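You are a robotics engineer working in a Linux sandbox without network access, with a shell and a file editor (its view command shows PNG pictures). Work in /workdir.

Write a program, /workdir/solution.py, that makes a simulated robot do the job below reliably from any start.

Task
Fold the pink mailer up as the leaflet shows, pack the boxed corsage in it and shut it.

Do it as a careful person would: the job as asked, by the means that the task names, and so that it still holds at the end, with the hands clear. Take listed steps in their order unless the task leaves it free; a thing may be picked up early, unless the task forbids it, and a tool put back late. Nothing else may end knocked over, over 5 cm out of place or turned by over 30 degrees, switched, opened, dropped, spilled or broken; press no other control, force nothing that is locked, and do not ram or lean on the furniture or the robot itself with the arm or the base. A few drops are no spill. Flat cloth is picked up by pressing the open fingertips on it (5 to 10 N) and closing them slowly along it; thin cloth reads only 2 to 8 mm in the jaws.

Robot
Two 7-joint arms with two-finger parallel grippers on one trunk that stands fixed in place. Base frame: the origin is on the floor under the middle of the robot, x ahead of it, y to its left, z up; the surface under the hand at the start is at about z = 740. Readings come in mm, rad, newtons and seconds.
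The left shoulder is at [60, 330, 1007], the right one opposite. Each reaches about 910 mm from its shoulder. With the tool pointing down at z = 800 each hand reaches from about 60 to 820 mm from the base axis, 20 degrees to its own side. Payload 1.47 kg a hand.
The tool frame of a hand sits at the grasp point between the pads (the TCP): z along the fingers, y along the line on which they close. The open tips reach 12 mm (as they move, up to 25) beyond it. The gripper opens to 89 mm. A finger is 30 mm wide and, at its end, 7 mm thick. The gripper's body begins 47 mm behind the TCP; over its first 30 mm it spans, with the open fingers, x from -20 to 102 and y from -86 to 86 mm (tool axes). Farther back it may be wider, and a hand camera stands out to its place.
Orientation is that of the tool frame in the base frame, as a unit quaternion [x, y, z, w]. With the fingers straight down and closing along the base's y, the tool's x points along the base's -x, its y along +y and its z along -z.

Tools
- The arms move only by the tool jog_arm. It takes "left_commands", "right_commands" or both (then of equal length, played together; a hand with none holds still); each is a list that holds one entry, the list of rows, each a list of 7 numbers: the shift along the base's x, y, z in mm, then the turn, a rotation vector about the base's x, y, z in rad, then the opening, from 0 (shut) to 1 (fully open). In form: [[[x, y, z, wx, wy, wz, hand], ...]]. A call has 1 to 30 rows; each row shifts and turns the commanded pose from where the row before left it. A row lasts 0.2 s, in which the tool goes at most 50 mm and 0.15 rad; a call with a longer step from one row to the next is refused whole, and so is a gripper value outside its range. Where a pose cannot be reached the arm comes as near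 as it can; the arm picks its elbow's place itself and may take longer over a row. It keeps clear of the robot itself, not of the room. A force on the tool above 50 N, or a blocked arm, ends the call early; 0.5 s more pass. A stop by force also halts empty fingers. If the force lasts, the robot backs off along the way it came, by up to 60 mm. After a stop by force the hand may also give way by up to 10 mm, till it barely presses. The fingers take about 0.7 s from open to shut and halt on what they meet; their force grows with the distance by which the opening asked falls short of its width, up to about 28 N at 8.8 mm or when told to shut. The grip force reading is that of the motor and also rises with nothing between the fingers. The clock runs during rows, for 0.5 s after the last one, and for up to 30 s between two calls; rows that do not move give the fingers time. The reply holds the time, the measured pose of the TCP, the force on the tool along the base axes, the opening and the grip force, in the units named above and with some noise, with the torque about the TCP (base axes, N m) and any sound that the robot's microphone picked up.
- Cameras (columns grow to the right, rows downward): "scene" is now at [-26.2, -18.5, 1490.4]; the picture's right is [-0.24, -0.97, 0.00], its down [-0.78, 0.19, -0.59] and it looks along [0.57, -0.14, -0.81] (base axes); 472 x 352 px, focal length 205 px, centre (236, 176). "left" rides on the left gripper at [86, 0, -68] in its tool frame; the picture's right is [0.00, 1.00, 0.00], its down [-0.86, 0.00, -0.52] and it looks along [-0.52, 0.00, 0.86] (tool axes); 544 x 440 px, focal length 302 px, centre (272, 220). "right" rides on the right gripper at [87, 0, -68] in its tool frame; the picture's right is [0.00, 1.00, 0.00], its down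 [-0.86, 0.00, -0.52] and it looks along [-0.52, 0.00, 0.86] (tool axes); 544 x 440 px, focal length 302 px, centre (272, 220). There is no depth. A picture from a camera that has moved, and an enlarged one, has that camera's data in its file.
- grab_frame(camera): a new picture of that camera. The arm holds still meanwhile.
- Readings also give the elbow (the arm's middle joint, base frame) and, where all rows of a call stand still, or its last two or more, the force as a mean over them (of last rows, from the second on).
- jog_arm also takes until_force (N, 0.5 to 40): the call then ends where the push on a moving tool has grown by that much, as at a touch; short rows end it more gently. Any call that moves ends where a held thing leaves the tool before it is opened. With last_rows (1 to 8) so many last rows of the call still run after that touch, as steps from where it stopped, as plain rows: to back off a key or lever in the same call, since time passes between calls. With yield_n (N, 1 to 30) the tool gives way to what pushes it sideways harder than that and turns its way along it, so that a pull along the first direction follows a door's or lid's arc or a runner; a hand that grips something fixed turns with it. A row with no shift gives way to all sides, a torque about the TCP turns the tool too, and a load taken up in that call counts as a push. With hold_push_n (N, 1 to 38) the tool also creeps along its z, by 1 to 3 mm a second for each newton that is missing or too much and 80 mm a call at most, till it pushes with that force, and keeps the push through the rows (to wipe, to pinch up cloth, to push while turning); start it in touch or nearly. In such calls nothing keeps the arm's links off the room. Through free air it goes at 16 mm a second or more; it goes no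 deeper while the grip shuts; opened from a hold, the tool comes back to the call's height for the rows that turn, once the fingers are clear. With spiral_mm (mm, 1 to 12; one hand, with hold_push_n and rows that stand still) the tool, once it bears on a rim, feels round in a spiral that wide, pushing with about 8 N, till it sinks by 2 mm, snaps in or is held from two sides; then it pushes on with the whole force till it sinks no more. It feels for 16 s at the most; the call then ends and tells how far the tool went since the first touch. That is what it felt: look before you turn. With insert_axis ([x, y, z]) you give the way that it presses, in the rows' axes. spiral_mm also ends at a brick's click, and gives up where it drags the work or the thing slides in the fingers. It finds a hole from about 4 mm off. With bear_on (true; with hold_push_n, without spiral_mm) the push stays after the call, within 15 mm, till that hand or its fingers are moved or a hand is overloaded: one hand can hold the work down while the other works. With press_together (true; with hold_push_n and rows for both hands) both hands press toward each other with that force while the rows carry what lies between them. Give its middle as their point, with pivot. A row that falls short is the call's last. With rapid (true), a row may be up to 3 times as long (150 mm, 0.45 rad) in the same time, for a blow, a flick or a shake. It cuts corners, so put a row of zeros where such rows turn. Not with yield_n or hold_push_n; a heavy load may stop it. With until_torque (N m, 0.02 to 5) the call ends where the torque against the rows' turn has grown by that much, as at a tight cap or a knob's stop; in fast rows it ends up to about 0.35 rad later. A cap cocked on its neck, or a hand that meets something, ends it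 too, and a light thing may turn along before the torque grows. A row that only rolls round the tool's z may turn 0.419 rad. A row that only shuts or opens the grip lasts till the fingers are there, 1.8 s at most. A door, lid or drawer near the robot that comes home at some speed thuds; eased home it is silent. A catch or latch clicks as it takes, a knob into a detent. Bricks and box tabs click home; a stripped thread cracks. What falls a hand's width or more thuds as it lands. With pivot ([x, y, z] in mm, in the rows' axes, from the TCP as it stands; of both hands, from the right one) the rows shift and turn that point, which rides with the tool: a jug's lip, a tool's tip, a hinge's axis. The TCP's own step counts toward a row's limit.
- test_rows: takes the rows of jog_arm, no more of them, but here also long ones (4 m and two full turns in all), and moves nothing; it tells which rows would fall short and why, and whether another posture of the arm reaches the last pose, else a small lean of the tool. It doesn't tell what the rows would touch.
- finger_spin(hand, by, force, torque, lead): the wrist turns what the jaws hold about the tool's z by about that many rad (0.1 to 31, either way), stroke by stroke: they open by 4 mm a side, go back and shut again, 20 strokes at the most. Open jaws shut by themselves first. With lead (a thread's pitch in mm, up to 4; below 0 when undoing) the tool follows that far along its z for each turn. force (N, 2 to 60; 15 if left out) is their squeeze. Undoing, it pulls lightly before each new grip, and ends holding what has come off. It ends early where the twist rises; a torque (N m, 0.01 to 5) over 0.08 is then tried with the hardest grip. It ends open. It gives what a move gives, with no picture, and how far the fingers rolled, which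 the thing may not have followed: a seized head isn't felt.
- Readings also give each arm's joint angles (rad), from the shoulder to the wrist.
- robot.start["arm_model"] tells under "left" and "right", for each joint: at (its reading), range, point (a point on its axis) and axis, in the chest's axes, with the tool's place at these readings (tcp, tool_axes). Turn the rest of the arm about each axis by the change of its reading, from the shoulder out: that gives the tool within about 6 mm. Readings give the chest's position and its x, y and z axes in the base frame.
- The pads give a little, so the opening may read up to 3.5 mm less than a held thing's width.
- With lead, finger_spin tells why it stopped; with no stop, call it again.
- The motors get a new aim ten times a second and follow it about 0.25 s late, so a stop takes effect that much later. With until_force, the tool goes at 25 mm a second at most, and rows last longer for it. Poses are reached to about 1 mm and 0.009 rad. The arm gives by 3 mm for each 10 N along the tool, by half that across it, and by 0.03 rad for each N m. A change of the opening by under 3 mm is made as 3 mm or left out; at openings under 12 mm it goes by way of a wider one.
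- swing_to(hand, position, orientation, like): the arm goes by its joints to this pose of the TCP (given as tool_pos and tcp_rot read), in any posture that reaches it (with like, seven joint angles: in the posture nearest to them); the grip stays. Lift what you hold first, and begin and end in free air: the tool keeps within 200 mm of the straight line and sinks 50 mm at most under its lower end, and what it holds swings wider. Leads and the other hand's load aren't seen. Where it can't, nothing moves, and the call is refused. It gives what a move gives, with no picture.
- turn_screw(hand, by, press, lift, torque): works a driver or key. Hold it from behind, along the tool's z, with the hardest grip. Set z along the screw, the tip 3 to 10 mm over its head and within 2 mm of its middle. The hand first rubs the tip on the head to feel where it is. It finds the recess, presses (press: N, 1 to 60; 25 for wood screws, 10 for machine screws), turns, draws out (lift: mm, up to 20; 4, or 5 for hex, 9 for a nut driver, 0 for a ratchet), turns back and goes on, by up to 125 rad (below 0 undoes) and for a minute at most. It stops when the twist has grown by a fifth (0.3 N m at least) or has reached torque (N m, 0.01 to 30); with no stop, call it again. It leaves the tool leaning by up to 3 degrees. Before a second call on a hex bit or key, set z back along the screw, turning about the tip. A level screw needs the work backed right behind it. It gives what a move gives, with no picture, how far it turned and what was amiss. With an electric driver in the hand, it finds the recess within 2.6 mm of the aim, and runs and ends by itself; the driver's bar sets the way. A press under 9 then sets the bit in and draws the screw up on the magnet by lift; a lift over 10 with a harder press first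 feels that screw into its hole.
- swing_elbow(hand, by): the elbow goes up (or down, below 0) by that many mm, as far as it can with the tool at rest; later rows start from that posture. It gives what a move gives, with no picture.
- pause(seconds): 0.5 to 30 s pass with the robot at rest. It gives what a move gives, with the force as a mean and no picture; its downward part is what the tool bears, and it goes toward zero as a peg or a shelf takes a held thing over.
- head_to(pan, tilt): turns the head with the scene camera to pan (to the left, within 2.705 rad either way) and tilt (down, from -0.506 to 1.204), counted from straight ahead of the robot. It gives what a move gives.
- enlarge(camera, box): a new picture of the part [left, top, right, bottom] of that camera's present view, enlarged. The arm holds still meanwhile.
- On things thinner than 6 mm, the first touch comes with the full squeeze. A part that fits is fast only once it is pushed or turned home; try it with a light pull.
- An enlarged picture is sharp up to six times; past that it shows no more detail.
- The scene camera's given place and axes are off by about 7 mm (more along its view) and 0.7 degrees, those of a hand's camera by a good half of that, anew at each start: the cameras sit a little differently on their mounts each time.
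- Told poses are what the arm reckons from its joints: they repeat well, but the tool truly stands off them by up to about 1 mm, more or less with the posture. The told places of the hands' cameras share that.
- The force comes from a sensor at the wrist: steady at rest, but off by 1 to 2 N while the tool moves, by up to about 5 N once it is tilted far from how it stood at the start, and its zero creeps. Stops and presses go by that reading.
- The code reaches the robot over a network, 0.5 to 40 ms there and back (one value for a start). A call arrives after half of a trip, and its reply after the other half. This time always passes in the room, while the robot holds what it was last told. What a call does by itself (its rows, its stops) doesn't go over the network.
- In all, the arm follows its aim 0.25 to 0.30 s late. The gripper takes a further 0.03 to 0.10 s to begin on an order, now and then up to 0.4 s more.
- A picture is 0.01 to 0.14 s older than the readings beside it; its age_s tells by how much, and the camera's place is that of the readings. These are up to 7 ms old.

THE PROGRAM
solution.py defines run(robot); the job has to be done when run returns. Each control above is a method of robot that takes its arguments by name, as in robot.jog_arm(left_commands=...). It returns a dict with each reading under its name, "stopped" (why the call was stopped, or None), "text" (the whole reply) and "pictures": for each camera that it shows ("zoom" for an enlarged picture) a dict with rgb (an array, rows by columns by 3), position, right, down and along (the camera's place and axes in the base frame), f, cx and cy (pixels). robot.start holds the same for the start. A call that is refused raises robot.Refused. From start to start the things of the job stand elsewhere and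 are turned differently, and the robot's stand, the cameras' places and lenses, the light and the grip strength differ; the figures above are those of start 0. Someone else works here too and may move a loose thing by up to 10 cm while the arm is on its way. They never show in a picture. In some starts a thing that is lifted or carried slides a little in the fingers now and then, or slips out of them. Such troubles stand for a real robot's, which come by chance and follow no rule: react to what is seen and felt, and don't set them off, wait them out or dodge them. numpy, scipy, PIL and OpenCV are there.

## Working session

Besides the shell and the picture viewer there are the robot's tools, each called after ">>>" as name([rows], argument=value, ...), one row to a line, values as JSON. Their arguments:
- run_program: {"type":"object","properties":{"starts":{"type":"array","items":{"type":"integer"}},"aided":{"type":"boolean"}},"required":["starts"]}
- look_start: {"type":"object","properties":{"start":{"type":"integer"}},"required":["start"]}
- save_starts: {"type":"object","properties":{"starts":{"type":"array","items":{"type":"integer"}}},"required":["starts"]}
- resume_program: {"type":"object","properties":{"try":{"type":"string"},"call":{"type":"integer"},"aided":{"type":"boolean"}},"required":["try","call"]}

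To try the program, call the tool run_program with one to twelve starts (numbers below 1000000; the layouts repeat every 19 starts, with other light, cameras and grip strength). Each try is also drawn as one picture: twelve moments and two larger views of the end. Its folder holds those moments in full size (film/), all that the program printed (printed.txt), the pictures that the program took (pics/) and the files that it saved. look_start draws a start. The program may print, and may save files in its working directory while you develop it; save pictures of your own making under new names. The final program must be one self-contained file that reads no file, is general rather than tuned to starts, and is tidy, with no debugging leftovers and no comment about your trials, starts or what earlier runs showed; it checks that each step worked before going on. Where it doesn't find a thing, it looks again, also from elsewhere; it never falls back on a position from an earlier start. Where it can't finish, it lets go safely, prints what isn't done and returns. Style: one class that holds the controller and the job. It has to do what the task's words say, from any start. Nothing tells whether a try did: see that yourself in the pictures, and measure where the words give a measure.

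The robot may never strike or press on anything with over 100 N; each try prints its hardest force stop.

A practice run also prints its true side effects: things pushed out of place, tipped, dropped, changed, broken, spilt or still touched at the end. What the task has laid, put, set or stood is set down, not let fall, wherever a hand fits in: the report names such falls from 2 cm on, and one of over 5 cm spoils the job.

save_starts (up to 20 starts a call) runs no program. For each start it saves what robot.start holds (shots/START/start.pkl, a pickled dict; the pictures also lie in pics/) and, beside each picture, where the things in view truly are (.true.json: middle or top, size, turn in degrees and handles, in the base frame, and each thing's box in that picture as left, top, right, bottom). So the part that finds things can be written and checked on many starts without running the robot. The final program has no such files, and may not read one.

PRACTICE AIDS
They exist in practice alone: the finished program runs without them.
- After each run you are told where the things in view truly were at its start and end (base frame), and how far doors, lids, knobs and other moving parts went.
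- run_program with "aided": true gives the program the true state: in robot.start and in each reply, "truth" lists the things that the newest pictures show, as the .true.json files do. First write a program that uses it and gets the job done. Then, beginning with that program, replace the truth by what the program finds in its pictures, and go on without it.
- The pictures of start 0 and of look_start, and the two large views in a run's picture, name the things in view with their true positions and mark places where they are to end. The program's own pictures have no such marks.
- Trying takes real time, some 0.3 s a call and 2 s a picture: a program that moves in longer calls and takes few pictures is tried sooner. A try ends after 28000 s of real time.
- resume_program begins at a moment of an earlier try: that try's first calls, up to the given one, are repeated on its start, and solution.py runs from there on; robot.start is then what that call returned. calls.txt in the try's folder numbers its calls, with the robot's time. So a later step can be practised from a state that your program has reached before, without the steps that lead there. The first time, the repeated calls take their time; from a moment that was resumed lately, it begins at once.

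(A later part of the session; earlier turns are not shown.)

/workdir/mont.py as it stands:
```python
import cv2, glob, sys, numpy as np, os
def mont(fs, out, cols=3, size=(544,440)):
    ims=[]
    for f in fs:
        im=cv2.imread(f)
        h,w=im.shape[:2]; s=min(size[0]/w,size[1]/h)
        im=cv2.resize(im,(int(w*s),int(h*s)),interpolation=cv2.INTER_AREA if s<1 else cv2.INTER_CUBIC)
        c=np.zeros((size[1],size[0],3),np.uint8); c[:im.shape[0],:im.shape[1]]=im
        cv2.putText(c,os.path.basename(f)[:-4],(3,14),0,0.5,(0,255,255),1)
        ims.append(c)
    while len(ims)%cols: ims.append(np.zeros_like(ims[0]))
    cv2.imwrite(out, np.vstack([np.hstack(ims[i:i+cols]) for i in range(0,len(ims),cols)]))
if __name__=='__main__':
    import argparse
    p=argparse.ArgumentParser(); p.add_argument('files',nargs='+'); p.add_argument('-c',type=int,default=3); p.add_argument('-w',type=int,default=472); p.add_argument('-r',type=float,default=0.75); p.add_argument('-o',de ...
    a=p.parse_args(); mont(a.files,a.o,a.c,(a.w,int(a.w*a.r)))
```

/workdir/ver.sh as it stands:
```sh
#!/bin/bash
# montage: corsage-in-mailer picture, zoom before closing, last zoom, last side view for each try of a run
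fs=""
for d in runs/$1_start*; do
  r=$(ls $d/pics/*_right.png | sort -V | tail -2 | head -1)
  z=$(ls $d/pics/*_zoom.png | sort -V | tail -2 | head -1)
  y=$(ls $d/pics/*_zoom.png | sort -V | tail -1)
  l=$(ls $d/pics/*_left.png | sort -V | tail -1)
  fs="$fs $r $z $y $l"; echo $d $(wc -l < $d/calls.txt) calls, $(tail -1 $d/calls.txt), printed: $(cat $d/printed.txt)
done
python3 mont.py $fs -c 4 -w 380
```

View /workdir/pics/z.png

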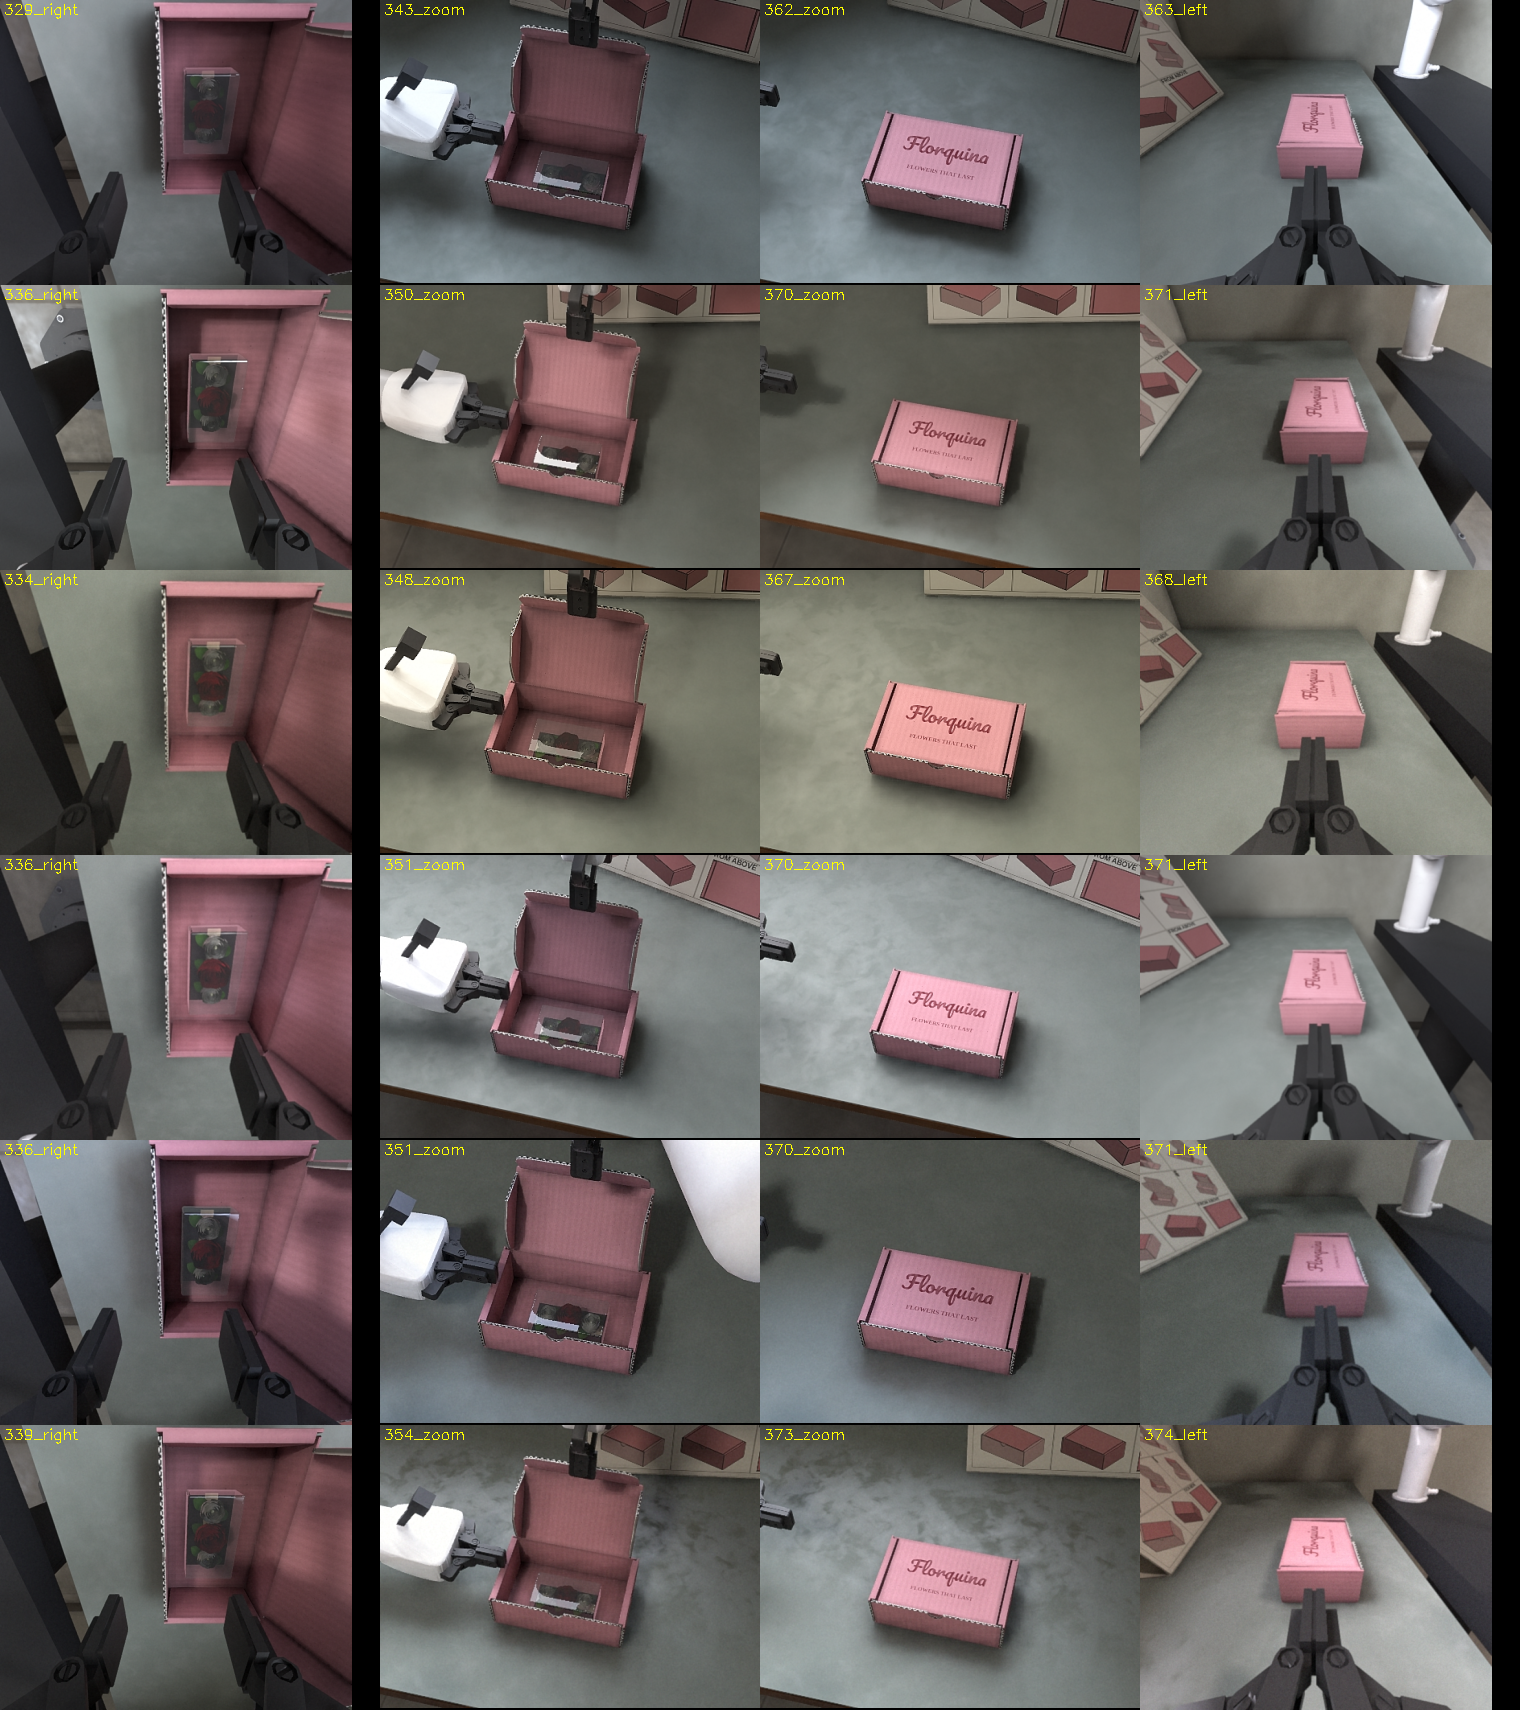

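>>> run_program(starts=[770,771,772,774,777,778], aided=false)

```text
start 770: the program ran to its end; ended at 570 s after 347 calls; force stops 2, the hardest at 50 N; side effects: none; picture: runs/100_start770/film.png
truly, at the start (base frame, mm): pink mailer middle [292.0, 52.0, 741.0], turned -98.0 degrees; boxed corsage middle [477.0, -224.0, 757.0], turned 97.0 degrees; pink mailer inside top [296.0, 51.0, 743.0], turned -98.0 degrees; pink mailer left back ear middle [392.0, 154.0, 741.0], turned to 0.0 degrees (shut 90.0, open 0.0); pink mailer left lid wing middle [476.0, 130.0, 741.0], turned to 0.0 degrees (shut 90.0, open 0.0); pink mailer left outer wall middle [310.0, 174.0, 741.0], turned to -0.0 degrees (shut 90.0, open 0.0); pink mailer left wall top middle [314.0, 206.0, 741.0], turned to 0.0 degrees (shut 90.0, open 0.0); pink mailer left inner wall middle [319.0, 238.0, 741.0], turned to 0.0 degrees (shut 90.0, open 0.0); pink mailer back wall middle [378.0, 40.0, 741.0], turned to -0.0 degrees (shut 90.0, open 0.0); pink mailer lid middle [461.0, 28.0, 741.0], turned to -0.0 degrees (shut 90.0, open 0.0); pink mailer tuck flap middle [541.0, 17.0, 741.0], turned to -0.0 degrees (shut 90.0, open 0.0); pink mailer left front ear middle [225.0, 177.0, 741.0], turned to -0.0 degrees (shut 90.0, open 0.0); pink mailer right lid wing middle [447.0, -75.0, 741.0], turned to 0.0 degrees (shut 90.0, open 0.0); pink mailer front wall middle [207.0, 64.0, 741.0], turned to 0.0 degrees (shut 90.0, open 0.0); pink mailer right back ear middle [360.0, -74.0, 741.0], turned to 0.0 degrees (shut 90.0, open 0.0); mailer leaflet middle [759.0, 112.0, 873.0], turned -74.0 degrees
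truly, at the end (base frame, mm): pink mailer middle [419.0, 138.0, 741.0], turned -89.0 degrees; pink mailer left wall top middle [417.0, 228.0, 801.0], turned to 89.6 degrees (shut 90.0, open 0.0); pink mailer left outer wall middle [417.0, 231.0, 771.0], turned to 89.5 degrees (shut 90.0, open 0.0); pink mailer left inner wall middle [417.0, 224.0, 772.0], turned to 89.7 degrees (shut 90.0, open 0.0); pink mailer left lid wing middle [418.0, 219.0, 777.0], turned to 92.1 degrees (shut 90.0, open 0.0); pink mailer lid middle [419.0, 138.0, 798.0], turned to 91.2 degrees (shut 90.0, open 0.0); pink mailer back wall middle [474.0, 138.0, 771.0], turned to 91.2 degrees (shut 90.0, open 0.0); pink mailer tuck flap middle [365.0, 137.0, 770.0], turned to 88.4 degrees (shut 90.0, open 0.0); pink mailer front wall middle [362.0, 137.0, 771.0], turned to 89.2 degrees (shut 90.0, open 0.0); pink mailer right wall top middle [420.0, 47.0, 801.0], turned to 87.2 degrees (shut 90.0, open 0.0); pink mailer right outer wall middle [420.0, 44.0, 771.0], turned to 89.5 degrees (shut 90.0, open 0.0); pink mailer right inner wall middle [420.0, 51.0, 772.0], turned to 92.1 degrees (shut 90.0, open 0.0); pink mailer right lid wing middle [420.0, 56.0, 777.0], turned to 92.2 degrees (shut 90.0, open 0.0); pink mailer right front ear middle [388.0, 47.0, 770.0], turned to 89.5 degrees (shut 90.0, open 0.0); mailer leaflet middle [759.0, 112.0, 873.0], turned -74.0 degrees
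truly, parts that move: pink mailer left back ear turns from 90 (shut) to 0 (open) degrees: 0 at the start, -3.5 to 158.4 on the way, 89.5 at the end; pink mailer left lid wing turns from 90 (shut) to 0 (open) degrees: 0 at the start, -0.4 to 158 on the way, 92.1 at the end; pink mailer left outer wall turns from 90 (shut) to 0 (open) degrees: -0 at the start, -1 to 90.5 on the way, 89.5 at the end; pink mailer left wall top turns from 90 (shut) to 0 (open) degrees: 0 at the start, 0 to 94.9 on the way, 89.6 at the end; pink mailer left inner wall turns from 90 (shut) to 0 (open) degrees: 0 at the start, 0 to 133.9 on the way, 89.7 at the end; pink mailer back wall turns from 90 (shut) to 0 (open) degrees: -0 at the start, -0 to 137 on the way, 91.2 at the end; pink mailer lid turns from 90 (shut) to 0 (open) degrees: -0 at the start, -53.5 to 91.2 on the way, 91.2 at the end; pink mailer tuck flap turns from 90 (shut) to 0 (open) degrees: -0 at the start, -0 to 109.9 on the way, 88.4 at the end

start 771: the program ran to its end; ended at 546 s after 322 calls; force stops 0; side effects: none; picture: runs/100_start771/film.png
truly, at the start (base frame, mm): pink mailer middle [393.0, 168.0, 741.0], turned -52.0 degrees; boxed corsage middle [565.0, -144.0, 757.0], turned 178.0 degrees; pink mailer inside top [396.0, 170.0, 743.0], turned -52.0 degrees; pink mailer right front ear middle [397.0, 25.0, 741.0], turned to -0.0 degrees (shut 90.0, open 0.0); pink mailer right inner wall middle [509.0, 20.0, 741.0], turned to 0.0 degrees (shut 90.0, open 0.0); pink mailer right wall top middle [489.0, 45.0, 741.0], turned to 0.0 degrees (shut 90.0, open 0.0); pink mailer right outer wall middle [469.0, 71.0, 741.0], turned to -0.0 degrees (shut 90.0, open 0.0);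 pink mailer left lid wing middle [463.0, 355.0, 741.0], turned to 0.0 degrees (shut 90.0, open 0.0); pink mailer left back ear middle [388.0, 310.0, 741.0], turned to 0.0 degrees (shut 90.0, open 0.0); pink mailer tuck flap middle [590.0, 323.0, 741.0], turned to -0.0 degrees (shut 90.0, open 0.0); pink mailer lid middle [527.0, 273.0, 741.0], turned to -0.0 degrees (shut 90.0, open 0.0); pink mailer front wall middle [325.0, 115.0, 741.0], turned to 0.0 degrees (shut 90.0, open 0.0); pink mailer right back ear middle [530.0, 130.0, 741.0], turned to 0.0 degrees (shut 90.0, open 0.0); pink mailer back wall middle [461.0, 221.0, 741.0], turned to -0.0 degrees (shut 90.0, open 0.0); pink mailer left outer wall middle [317.0, 265.0, 741.0], turned to -0.0 degrees (shut 90.0, open 0.0); pink mailer left wall top middle [296.0, 290.0, 741.0], turned to 0.0 degrees (shut 90.0, open 0.0)
truly, at the end (base frame, mm): pink mailer middle [421.0, 140.0, 741.0], turned -90.0 degrees; pink mailer left wall top middle [422.0, 230.0, 801.0], turned to 89.7 degrees (shut 90.0, open 0.0); pink mailer left outer wall middle [422.0, 233.0, 771.0], turned to 89.5 degrees (shut 90.0, open 0.0); pink mailer left inner wall middle [422.0, 226.0, 772.0], turned to 89.6 degrees (shut 90.0, open 0.0); pink mailer left lid wing middle [422.0, 221.0, 777.0], turned to 91.6 degrees (shut 90.0, open 0.0); pink mailer lid middle [422.0, 140.0, 798.0], turned to 91.2 degrees (shut 90.0, open 0.0); pink mailer back wall middle [477.0, 139.0, 771.0], turned to 91.2 degrees (shut 90.0, open 0.0); pink mailer tuck flap middle [367.0, 140.0, 770.0], turned to 88.4 degrees (shut 90.0, open 0.0); pink mailer front wall middle [364.0, 140.0, 771.0], turned to 89.2 degrees (shut 90.0, open 0.0); pink mailer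 right wall top middle [421.0, 49.0, 801.0], turned to 87.4 degrees (shut 90.0, open 0.0); pink mailer right outer wall middle [421.0, 46.0, 771.0], turned to 89.5 degrees (shut 90.0, open 0.0); pink mailer right inner wall middle [421.0, 53.0, 772.0], turned to 91.9 degrees (shut 90.0, open 0.0); pink mailer right lid wing middle [421.0, 58.0, 777.0], turned to 92.1 degrees (shut 90.0, open 0.0); mailer leaflet middle [809.0, 23.0, 873.0], turned -109.0 degrees
truly, parts that move: pink mailer right front ear turns from 90 (shut) to 0 (open) degrees: -0 at the start, -9.4 to 156.9 on the way, 89.5 at the end; pink mailer right inner wall turns from 90 (shut) to 0 (open) degrees: 0 at the start, 0 to 132.7 on the way, 91.9 at the end; pink mailer right wall top turns from 90 (shut) to 0 (open) degrees: 0 at the start, 0 to 94.7 on the way, 87.4 at the end; pink mailer right outer wall turns from 90 (shut) to 0 (open) degrees: -0 at the start, -0.1 to 90.5 on the way, 89.5 at the end; pink mailer left lid wing turns from 90 (shut) to 0 (open) degrees: 0 at the start, -0.3 to 157.2 on the way, 91.6 at the end; pink mailer left back ear turns from 90 (shut) to 0 (open) degrees: 0 at the start, -3.6 to 157 on the way, 89.5 at the end; pink mailer tuck flap turns from 90 (shut) to 0 (open) degrees: -0 at the start, -0 to 110.6 on the way, 88.4 at the end; pink mailer lid turns from 90 (shut) to 0 (open) degrees: -0 at the start, -53.9 to 91.2 on the way, 91.2 at the end

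start 772: the program ran to its end; ended at 551 s after 336 calls; force stops 0; side effects: none; picture: runs/100_start772/film.png
truly, at the start (base frame, mm): pink mailer middle [428.0, 40.0, 741.0], turned -81.0 degrees; boxed corsage middle [613.0, -209.0, 757.0], turned 120.0 degrees; pink mailer inside top [432.0, 41.0, 743.0], turned -81.0 degrees; pink mailer left back ear middle [494.0, 166.0, 741.0], turned to 0.0 degrees (shut 90.0, open 0.0); pink mailer left inner wall middle [399.0, 226.0, 741.0], turned to 0.0 degrees (shut 90.0, open 0.0); pink mailer left wall top middle [404.0, 194.0, 741.0], turned to 0.0 degrees (shut 90.0, open 0.0); pink mailer left outer wall middle [409.0, 161.0, 741.0], turned to -0.0 degrees (shut 90.0, open 0.0); pink mailer left lid wing middle [581.0, 169.0, 741.0], turned to 0.0 degrees (shut 90.0, open 0.0); pink mailer back wall middle [513.0, 53.0, 741.0], turned to -0.0 degrees (shut 90.0, open 0.0); pink mailer left front ear middle [327.0, 140.0, 741.0], turned to -0.0 degrees (shut 90.0, open 0.0); pink mailer lid middle [596.0, 66.0, 741.0], turned to -0.0 degrees (shut 90.0, open 0.0); pink mailer tuck flap middle [676.0, 79.0, 741.0], turned to -0.0 degrees (shut 90.0, open 0.0); pink mailer front wall middle [343.0, 27.0, 741.0], turned to 0.0 degrees (shut 90.0, open 0.0); pink mailer right inner wall middle [457.0, -146.0, 741.0], turned to 0.0 degrees (shut 90.0, open 0.0); pink mailer right wall top middle [452.0, -114.0, 741.0], turned to 0.0 degrees (shut 90.0, open 0.0); pink mailer right front ear middle [362.0, -87.0, 741.0], turned to -0.0 degrees (shut 90.0, open 0.0)
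truly, at the end (base frame, mm): pink mailer left wall top middle [422.0, 231.0, 801.0], turned to 88.1 degrees (shut 90.0, open 0.0); pink mailer left outer wall middle [422.0, 234.0, 771.0], turned to 89.5 degrees (shut 90.0, open 0.0); pink mailer left inner wall middle [422.0, 227.0, 772.0], turned to 91.2 degrees (shut 90.0, open 0.0); pink mailer left lid wing middle [423.0, 222.0, 777.0], turned to 90.8 degrees (shut 90.0, open 0.0); pink mailer lid middle [422.0, 140.0, 798.0], turned to 91.4 degrees (shut 90.0, open 0.0); pink mailer back wall middle [477.0, 140.0, 771.0], turned to 91.0 degrees (shut 90.0, open 0.0); pink mailer tuck flap middle [368.0, 141.0, 770.0], turned to 88.2 degrees (shut 90.0, open 0.0); pink mailer front wall middle [365.0, 141.0, 771.0], turned to 89.4 degrees (shut 90.0, open 0.0); pink mailer right wall top middle [420.0, 50.0, 801.0], turned to 86.4 degrees (shut 90.0, open 0.0); pink mailer right outer wall middle [420.0, 47.0, 771.0], turned to 89.5 degrees (shut 90.0, open 0.0); pink mailer right lid wing middle [421.0, 58.0, 777.0], turned to 89.9 degrees (shut 90.0, open 0.0); pink mailer right inner wall middle [421.0, 54.0, 772.0], turned to 92.8 degrees (shut 90.0, open 0.0); pink mailer right front ear middle [389.0, 51.0, 770.0], turned to 89.5 degrees (shut 90.0, open 0.0)
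truly, parts that move: pink mailer left back ear turns from 90 (shut) to 0 (open) degrees: 0 at the start, -3.4 to 157.6 on the way, 89.8 at the end; pink mailer left inner wall turns from 90 (shut) to 0 (open) degrees: 0 at the start, 0 to 133.7 on the way, 91.2 at the end; pink mailer left wall top turns from 90 (shut) to 0 (open) degrees: 0 at the start, -0.1 to 94.9 on the way, 88.1 at the end; pink mailer left outer wall turns from 90 (shut) to 0 (open) degrees: -0 at the start, -1.1 to 90.5 on the way, 89.5 at the end; pink mailer left lid wing turns from 90 (shut) to 0 (open) degrees: 0 at the start, -0.9 to 157.6 on the way, 90.8 at the end; pink mailer back wall turns from 90 (shut) to 0 (open) degrees: -0 at the start, -0 to 136.9 on the way, 91 at the end; pink mailer left front ear turns from 90 (shut) to 0 (open) degrees: -0 at the start, -7.9 to 159.8 on the way, 89.9 at the end; pink mailer lid turns from 90 (shut) to 0 (open) degrees: -0 at the start, -53.1 to 91.4 on the way, 91.4 at the end

start 774: the program ran to its end; ended at 533 s after 333 calls; force stops 1, the hardest at 50 N; side effects: none; picture: runs/100_start774/film.png
truly, at the start (base frame, mm): pink mailer middle [440.0, -24.0, 741.0], turned -69.0 degrees; boxed corsage middle [650.0, -208.0, 757.0], turned -139.0 degrees; pink mailer inside top [443.0, -22.0, 743.0], turned -69.0 degrees; pink mailer right inner wall middle [506.0, -200.0, 741.0], turned to 0.0 degrees (shut 90.0, open 0.0); pink mailer right wall top middle [495.0, -169.0, 741.0], turned to 0.0 degrees (shut 90.0, open 0.0); pink mailer right outer wall middle [483.0, -139.0, 741.0], turned to -0.0 degrees (shut 90.0, open 0.0); pink mailer right back ear middle [560.0, -101.0, 741.0], turned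 to 0.0 degrees (shut 90.0, open 0.0); pink mailer right front ear middle [401.0, -161.0, 741.0], turned to -0.0 degrees (shut 90.0, open 0.0); pink mailer left outer wall middle [396.0, 91.0, 741.0], turned to -0.0 degrees (shut 90.0, open 0.0); pink mailer left wall top middle [384.0, 122.0, 741.0], turned to 0.0 degrees (shut 90.0, open 0.0); pink mailer right lid wing middle [637.0, -60.0, 741.0], turned to 0.0 degrees (shut 90.0, open 0.0); pink mailer left front ear middle [320.0, 54.0, 741.0], turned to -0.0 degrees (shut 90.0, open 0.0); pink mailer left inner wall middle [373.0, 152.0, 741.0], turned to 0.0 degrees (shut 90.0, open 0.0); pink mailer left back ear middle [478.0, 114.0, 741.0], turned to 0.0 degrees (shut 90.0, open 0.0); pink mailer front wall middle [359.0, -54.0, 741.0], turned to 0.0 degrees (shut 90.0, open 0.0); pink mailer back wall middle [520.0, 7.0, 741.0], turned to -0.0 degrees (shut 90.0, open 0.0)
truly, at the end (base frame, mm): pink mailer left wall top middle [419.0, 228.0, 801.0], turned to 87.7 degrees (shut 90.0, open 0.0); pink mailer left outer wall middle [419.0, 231.0, 771.0], turned to 89.5 degrees (shut 90.0, open 0.0); pink mailer left inner wall middle [419.0, 224.0, 772.0], turned to 91.6 degrees (shut 90.0, open 0.0); pink mailer left lid wing middle [420.0, 219.0, 777.0], turned to 91.5 degrees (shut 90.0, open 0.0); pink mailer lid middle [420.0, 138.0, 798.0], turned to 91.3 degrees (shut 90.0, open 0.0); pink mailer back wall middle [476.0, 138.0, 771.0], turned to 91.0 degrees (shut 90.0, open 0.0); pink mailer tuck flap middle [366.0, 138.0, 770.0], turned to 88.2 degrees (shut 90.0, open 0.0); pink mailer front wall middle [363.0, 138.0, 771.0], turned to 89.3 degrees (shut 90.0, open 0.0); pink mailer right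 wall top middle [420.0, 48.0, 801.0], turned to 86.5 degrees (shut 90.0, open 0.0); pink mailer right outer wall middle [420.0, 44.0, 771.0], turned to 89.5 degrees (shut 90.0, open 0.0); pink mailer right lid wing middle [420.0, 56.0, 777.0], turned to 90.0 degrees (shut 90.0, open 0.0); pink mailer right inner wall middle [420.0, 52.0, 772.0], turned to 92.8 degrees (shut 90.0, open 0.0); pink mailer right front ear middle [388.0, 48.0, 770.0], turned to 89.5 degrees (shut 90.0, open 0.0)
truly, parts that move: pink mailer right inner wall turns from 90 (shut) to 0 (open) degrees: 0 at the start, 0 to 130.2 on the way, 92.8 at the end; pink mailer right wall top turns from 90 (shut) to 0 (open) degrees: 0 at the start, 0 to 94.9 on the way, 86.5 at the end; pink mailer right outer wall turns from 90 (shut) to 0 (open) degrees: -0 at the start, -0.1 to 90.5 on the way, 89.5 at the end; pink mailer right back ear turns from 90 (shut) to 0 (open) degrees: 0 at the start, -1.1 to 156.3 on the way, 89.5 at the end; pink mailer right front ear turns from 90 (shut) to 0 (open) degrees: -0 at the start, -11.7 to 156.2 on the way, 89.5 at the end; pink mailer left outer wall turns from 90 (shut) to 0 (open) degrees: -0 at the start, -0.9 to 90.5 on the way, 89.5 at the end; pink mailer left wall top turns from 90 (shut) to 0 (open) degrees: 0 at the start, -0.3 to 94.8 on the way, 87.7 at the end; pink mailer right lid wing turns from 90 (shut) to 0 (open) degrees: 0 at the start, 0 to 154.5 on the way, 90 at the end

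start 777: the program ran to its end; ended at 537 s after 332 calls; force stops 0; side effects: none; picture: runs/100_start777/film.png
truly, at the start (base frame, mm): pink mailer middle [473.0, 172.0, 741.0], turned -106.0 degrees; boxed corsage middle [587.0, -150.0, 757.0], turned -60.0 degrees; pink mailer inside top [476.0, 171.0, 743.0], turned -106.0 degrees; pink mailer left wall top middle [515.0, 322.0, 741.0], turned to 0.0 degrees (shut 90.0, open 0.0); pink mailer left outer wall middle [506.0, 290.0, 741.0], turned to -0.0 degrees (shut 90.0, open 0.0); pink mailer left inner wall middle [524.0, 353.0, 741.0], turned to 0.0 degrees (shut 90.0, open 0.0); pink mailer left back ear middle [585.0, 260.0, 741.0], turned to 0.0 degrees (shut 90.0, open 0.0); pink mailer left front ear middle [422.0, 306.0, 741.0], turned to -0.0 degrees (shut 90.0, open 0.0); pink mailer left lid wing middle [666.0, 225.0, 741.0], turned to 0.0 degrees (shut 90.0, open 0.0); pink mailer back wall middle [555.0, 149.0, 741.0], turned to -0.0 degrees (shut 90.0, open 0.0); pink mailer front wall middle [390.0, 195.0, 741.0], turned to 0.0 degrees (shut 90.0, open 0.0); pink mailer right inner wall middle [421.0, -9.0, 741.0], turned to 0.0 degrees (shut 90.0, open 0.0); pink mailer right wall top middle [430.0, 22.0, 741.0], turned to 0.0 degrees (shut 90.0, open 0.0); pink mailer lid middle [637.0, 126.0, 741.0], turned to -0.0 degrees (shut 90.0, open 0.0); pink mailer right outer wall middle [439.0, 54.0, 741.0], turned to -0.0 degrees (shut 90.0, open 0.0); pink mailer right front ear middle [360.0, 85.0, 741.0], turned to -0.0 degrees (shut 90.0, open 0.0)
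truly, at the end (base frame, mm): pink mailer middle [420.0, 142.0, 741.0], turned -89.0 degrees; pink mailer left wall top middle [419.0, 232.0, 801.0], turned to 89.0 degrees (shut 90.0, open 0.0); pink mailer left outer wall middle [419.0, 235.0, 771.0], turned to 89.5 degrees (shut 90.0, open 0.0); pink mailer left inner wall middle [419.0, 228.0, 772.0], turned to 90.4 degrees (shut 90.0, open 0.0); pink mailer left lid wing middle [420.0, 224.0, 777.0], turned to 90.4 degrees (shut 90.0, open 0.0); pink mailer lid middle [420.0, 142.0, 798.0], turned to 91.3 degrees (shut 90.0, open 0.0); pink mailer back wall middle [476.0, 142.0, 771.0], turned to 91.1 degrees (shut 90.0, open 0.0); pink mailer tuck flap middle [366.0, 141.0, 770.0], turned to 88.2 degrees (shut 90.0, open 0.0); pink mailer front wall middle [363.0, 141.0, 771.0], turned to 89.3 degrees (shut 90.0, open 0.0); pink mailer right wall top middle [421.0, 52.0, 801.0], turned to 86.8 degrees (shut 90.0, open 0.0); pink mailer right outer wall middle [421.0, 48.0, 771.0], turned to 89.5 degrees (shut 90.0, open 0.0); pink mailer right inner wall middle [421.0, 55.0, 772.0], turned to 92.5 degrees (shut 90.0, open 0.0); pink mailer right lid wing middle [421.0, 60.0, 777.0], turned to 91.6 degrees (shut 90.0, open 0.0); pink mailer right front ear middle [389.0, 51.0, 770.0], turned to 89.5 degrees (shut 90.0, open 0.0)
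truly, parts that move: pink mailer left wall top turns from 90 (shut) to 0 (open) degrees: 0 at the start, -0.2 to 94.8 on the way, 89 at the end; pink mailer left outer wall turns from 90 (shut) to 0 (open) degrees: -0 at the start, -1 to 90.5 on the way, 89.5 at the end; pink mailer left inner wall turns from 90 (shut) to 0 (open) degrees: 0 at the start, 0 to 132.9 on the way, 90.4 at the end; pink mailer left back ear turns from 90 (shut) to 0 (open) degrees: 0 at the start, -3.3 to 155.6 on the way, 89.5 at the end; pink mailer left front ear turns from 90 (shut) to 0 (open) degrees: -0 at the start, -9.5 to 159 on the way, 89.6 at the end; pink mailer left lid wing turns from 90 (shut) to 0 (open) degrees: 0 at the start, -1 to 155.4 on the way, 90.4 at the end; pink mailer back wall turns from 90 (shut) to 0 (open) degrees: -0 at the start, -0 to 136.9 on the way, 91.1 at the end; pink mailer front wall turns from 90 (shut) to 0 (open) degrees: 0 at the start, 0 to 139.4 on the way, 89.3 at the end

start 778: the program ran to its end; ended at 538 s after 325 calls; force stops 1, the hardest at 50 N; side effects: none; picture: runs/100_start778/film.png
truly, at the start (base frame, mm): pink mailer middle [345.0, 194.0, 741.0], turned -51.0 degrees; boxed corsage middle [436.0, -190.0, 757.0], turned 82.0 degrees; pink mailer inside top [348.0, 197.0, 743.0], turned -51.0 degrees; pink mailer right inner wall middle [463.0, 48.0, 741.0], turned to 0.0 degrees (shut 90.0, open 0.0); pink mailer right wall top middle [443.0, 73.0, 741.0], turned to 0.0 degrees (shut 90.0, open 0.0); pink mailer left back ear middle [339.0, 337.0, 741.0], turned to 0.0 degrees (shut 90.0, open 0.0); mailer leaflet middle [789.0, 64.0, 873.0], turned -107.0 degrees; pink mailer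 back wall middle [412.0, 248.0, 741.0], turned to -0.0 degrees (shut 90.0, open 0.0); pink mailer left outer wall middle [268.0, 290.0, 741.0], turned to -0.0 degrees (shut 90.0, open 0.0); pink mailer left lid wing middle [413.0, 382.0, 741.0], turned to 0.0 degrees (shut 90.0, open 0.0); pink mailer right outer wall middle [422.0, 98.0, 741.0], turned to -0.0 degrees (shut 90.0, open 0.0); pink mailer lid middle [478.0, 301.0, 741.0], turned to -0.0 degrees (shut 90.0, open 0.0); pink mailer left wall top middle [247.0, 315.0, 741.0], turned to 0.0 degrees (shut 90.0, open 0.0); pink mailer right front ear middle [351.0, 51.0, 741.0], turned to -0.0 degrees (shut 90.0, open 0.0); pink mailer left inner wall middle [227.0, 341.0, 741.0], turned to 0.0 degrees (shut 90.0, open 0.0); pink mailer right back ear middle [483.0, 158.0, 741.0], turned to 0.0 degrees (shut 90.0, open 0.0)
truly, at the end (base frame, mm): pink mailer middle [424.0, 139.0, 741.0], turned -90.0 degrees; pink mailer left wall top middle [424.0, 230.0, 801.0], turned to 90.4 degrees (shut 90.0, open 0.0); pink mailer left outer wall middle [424.0, 233.0, 771.0], turned to 89.5 degrees (shut 90.0, open 0.0); pink mailer left inner wall middle [424.0, 226.0, 771.0], turned to 88.9 degrees (shut 90.0, open 0.0); pink mailer left lid wing middle [424.0, 221.0, 777.0], turned to 91.8 degrees (shut 90.0, open 0.0); pink mailer lid middle [425.0, 139.0, 798.0], turned to 91.4 degrees (shut 90.0, open 0.0); pink mailer back wall middle [480.0, 140.0, 771.0], turned to 90.9 degrees (shut 90.0, open 0.0); pink mailer tuck flap middle [370.0, 139.0, 770.0], turned to 88.1 degrees (shut 90.0, open 0.0); pink mailer front wall middle [367.0, 139.0, 771.0], turned to 89.4 degrees (shut 90.0, open 0.0); pink mailer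 right wall top middle [424.0, 49.0, 801.0], turned to 87.2 degrees (shut 90.0, open 0.0); pink mailer right outer wall middle [424.0, 46.0, 771.0], turned to 89.5 degrees (shut 90.0, open 0.0); pink mailer right lid wing middle [425.0, 58.0, 777.0], turned to 90.5 degrees (shut 90.0, open 0.0); pink mailer right inner wall middle [424.0, 53.0, 772.0], turned to 92.1 degrees (shut 90.0, open 0.0); pink mailer right front ear middle [392.0, 49.0, 770.0], turned to 89.5 degrees (shut 90.0, open 0.0)
truly, parts that move: pink mailer right inner wall turns from 90 (shut) to 0 (open) degrees: 0 at the start, 0 to 132.9 on the way, 92.1 at the end; pink mailer right wall top turns from 90 (shut) to 0 (open) degrees: 0 at the start, 0 to 94.9 on the way, 87.2 at the end; pink mailer left back ear turns from 90 (shut) to 0 (open) degrees: 0 at the start, -3.3 to 155.4 on the way, 89.5 at the end; pink mailer back wall turns from 90 (shut) to 0 (open) degrees: -0 at the start, -0 to 136.8 on the way, 90.9 at the end; pink mailer left outer wall turns from 90 (shut) to 0 (open) degrees: -0 at the start, -1.1 to 90.5 on the way, 89.5 at the end; pink mailer left lid wing turns from 90 (shut) to 0 (open) degrees: 0 at the start, -0.7 to 156.9 on the way, 91.8 at the end; pink mailer right outer wall turns from 90 (shut) to 0 (open) degrees: -0 at the start, -0.1 to 90.5 on the way, 89.5 at the end; pink mailer lid turns from 90 (shut) to 0 (open) degrees: -0 at the start, -54.5 to 91.5 on the way, 91.4 at the end
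```

```bash
cd /workdir && ./ver.sh 100
```

```text
runs/100_start770 347 calls, 347 569.9 s grab_frame, printed:
runs/100_start771 322 calls, 322 545.9 s grab_frame, printed:
runs/100_start772 336 calls, 336 550.7 s grab_frame, printed:
runs/100_start774 333 calls, 333 532.5 s grab_frame, printed:
runs/100_start777 332 calls, 332 537.1 s grab_frame, printed:
runs/100_start778 325 calls, 325 538.4 s grab_frame, printed:
```

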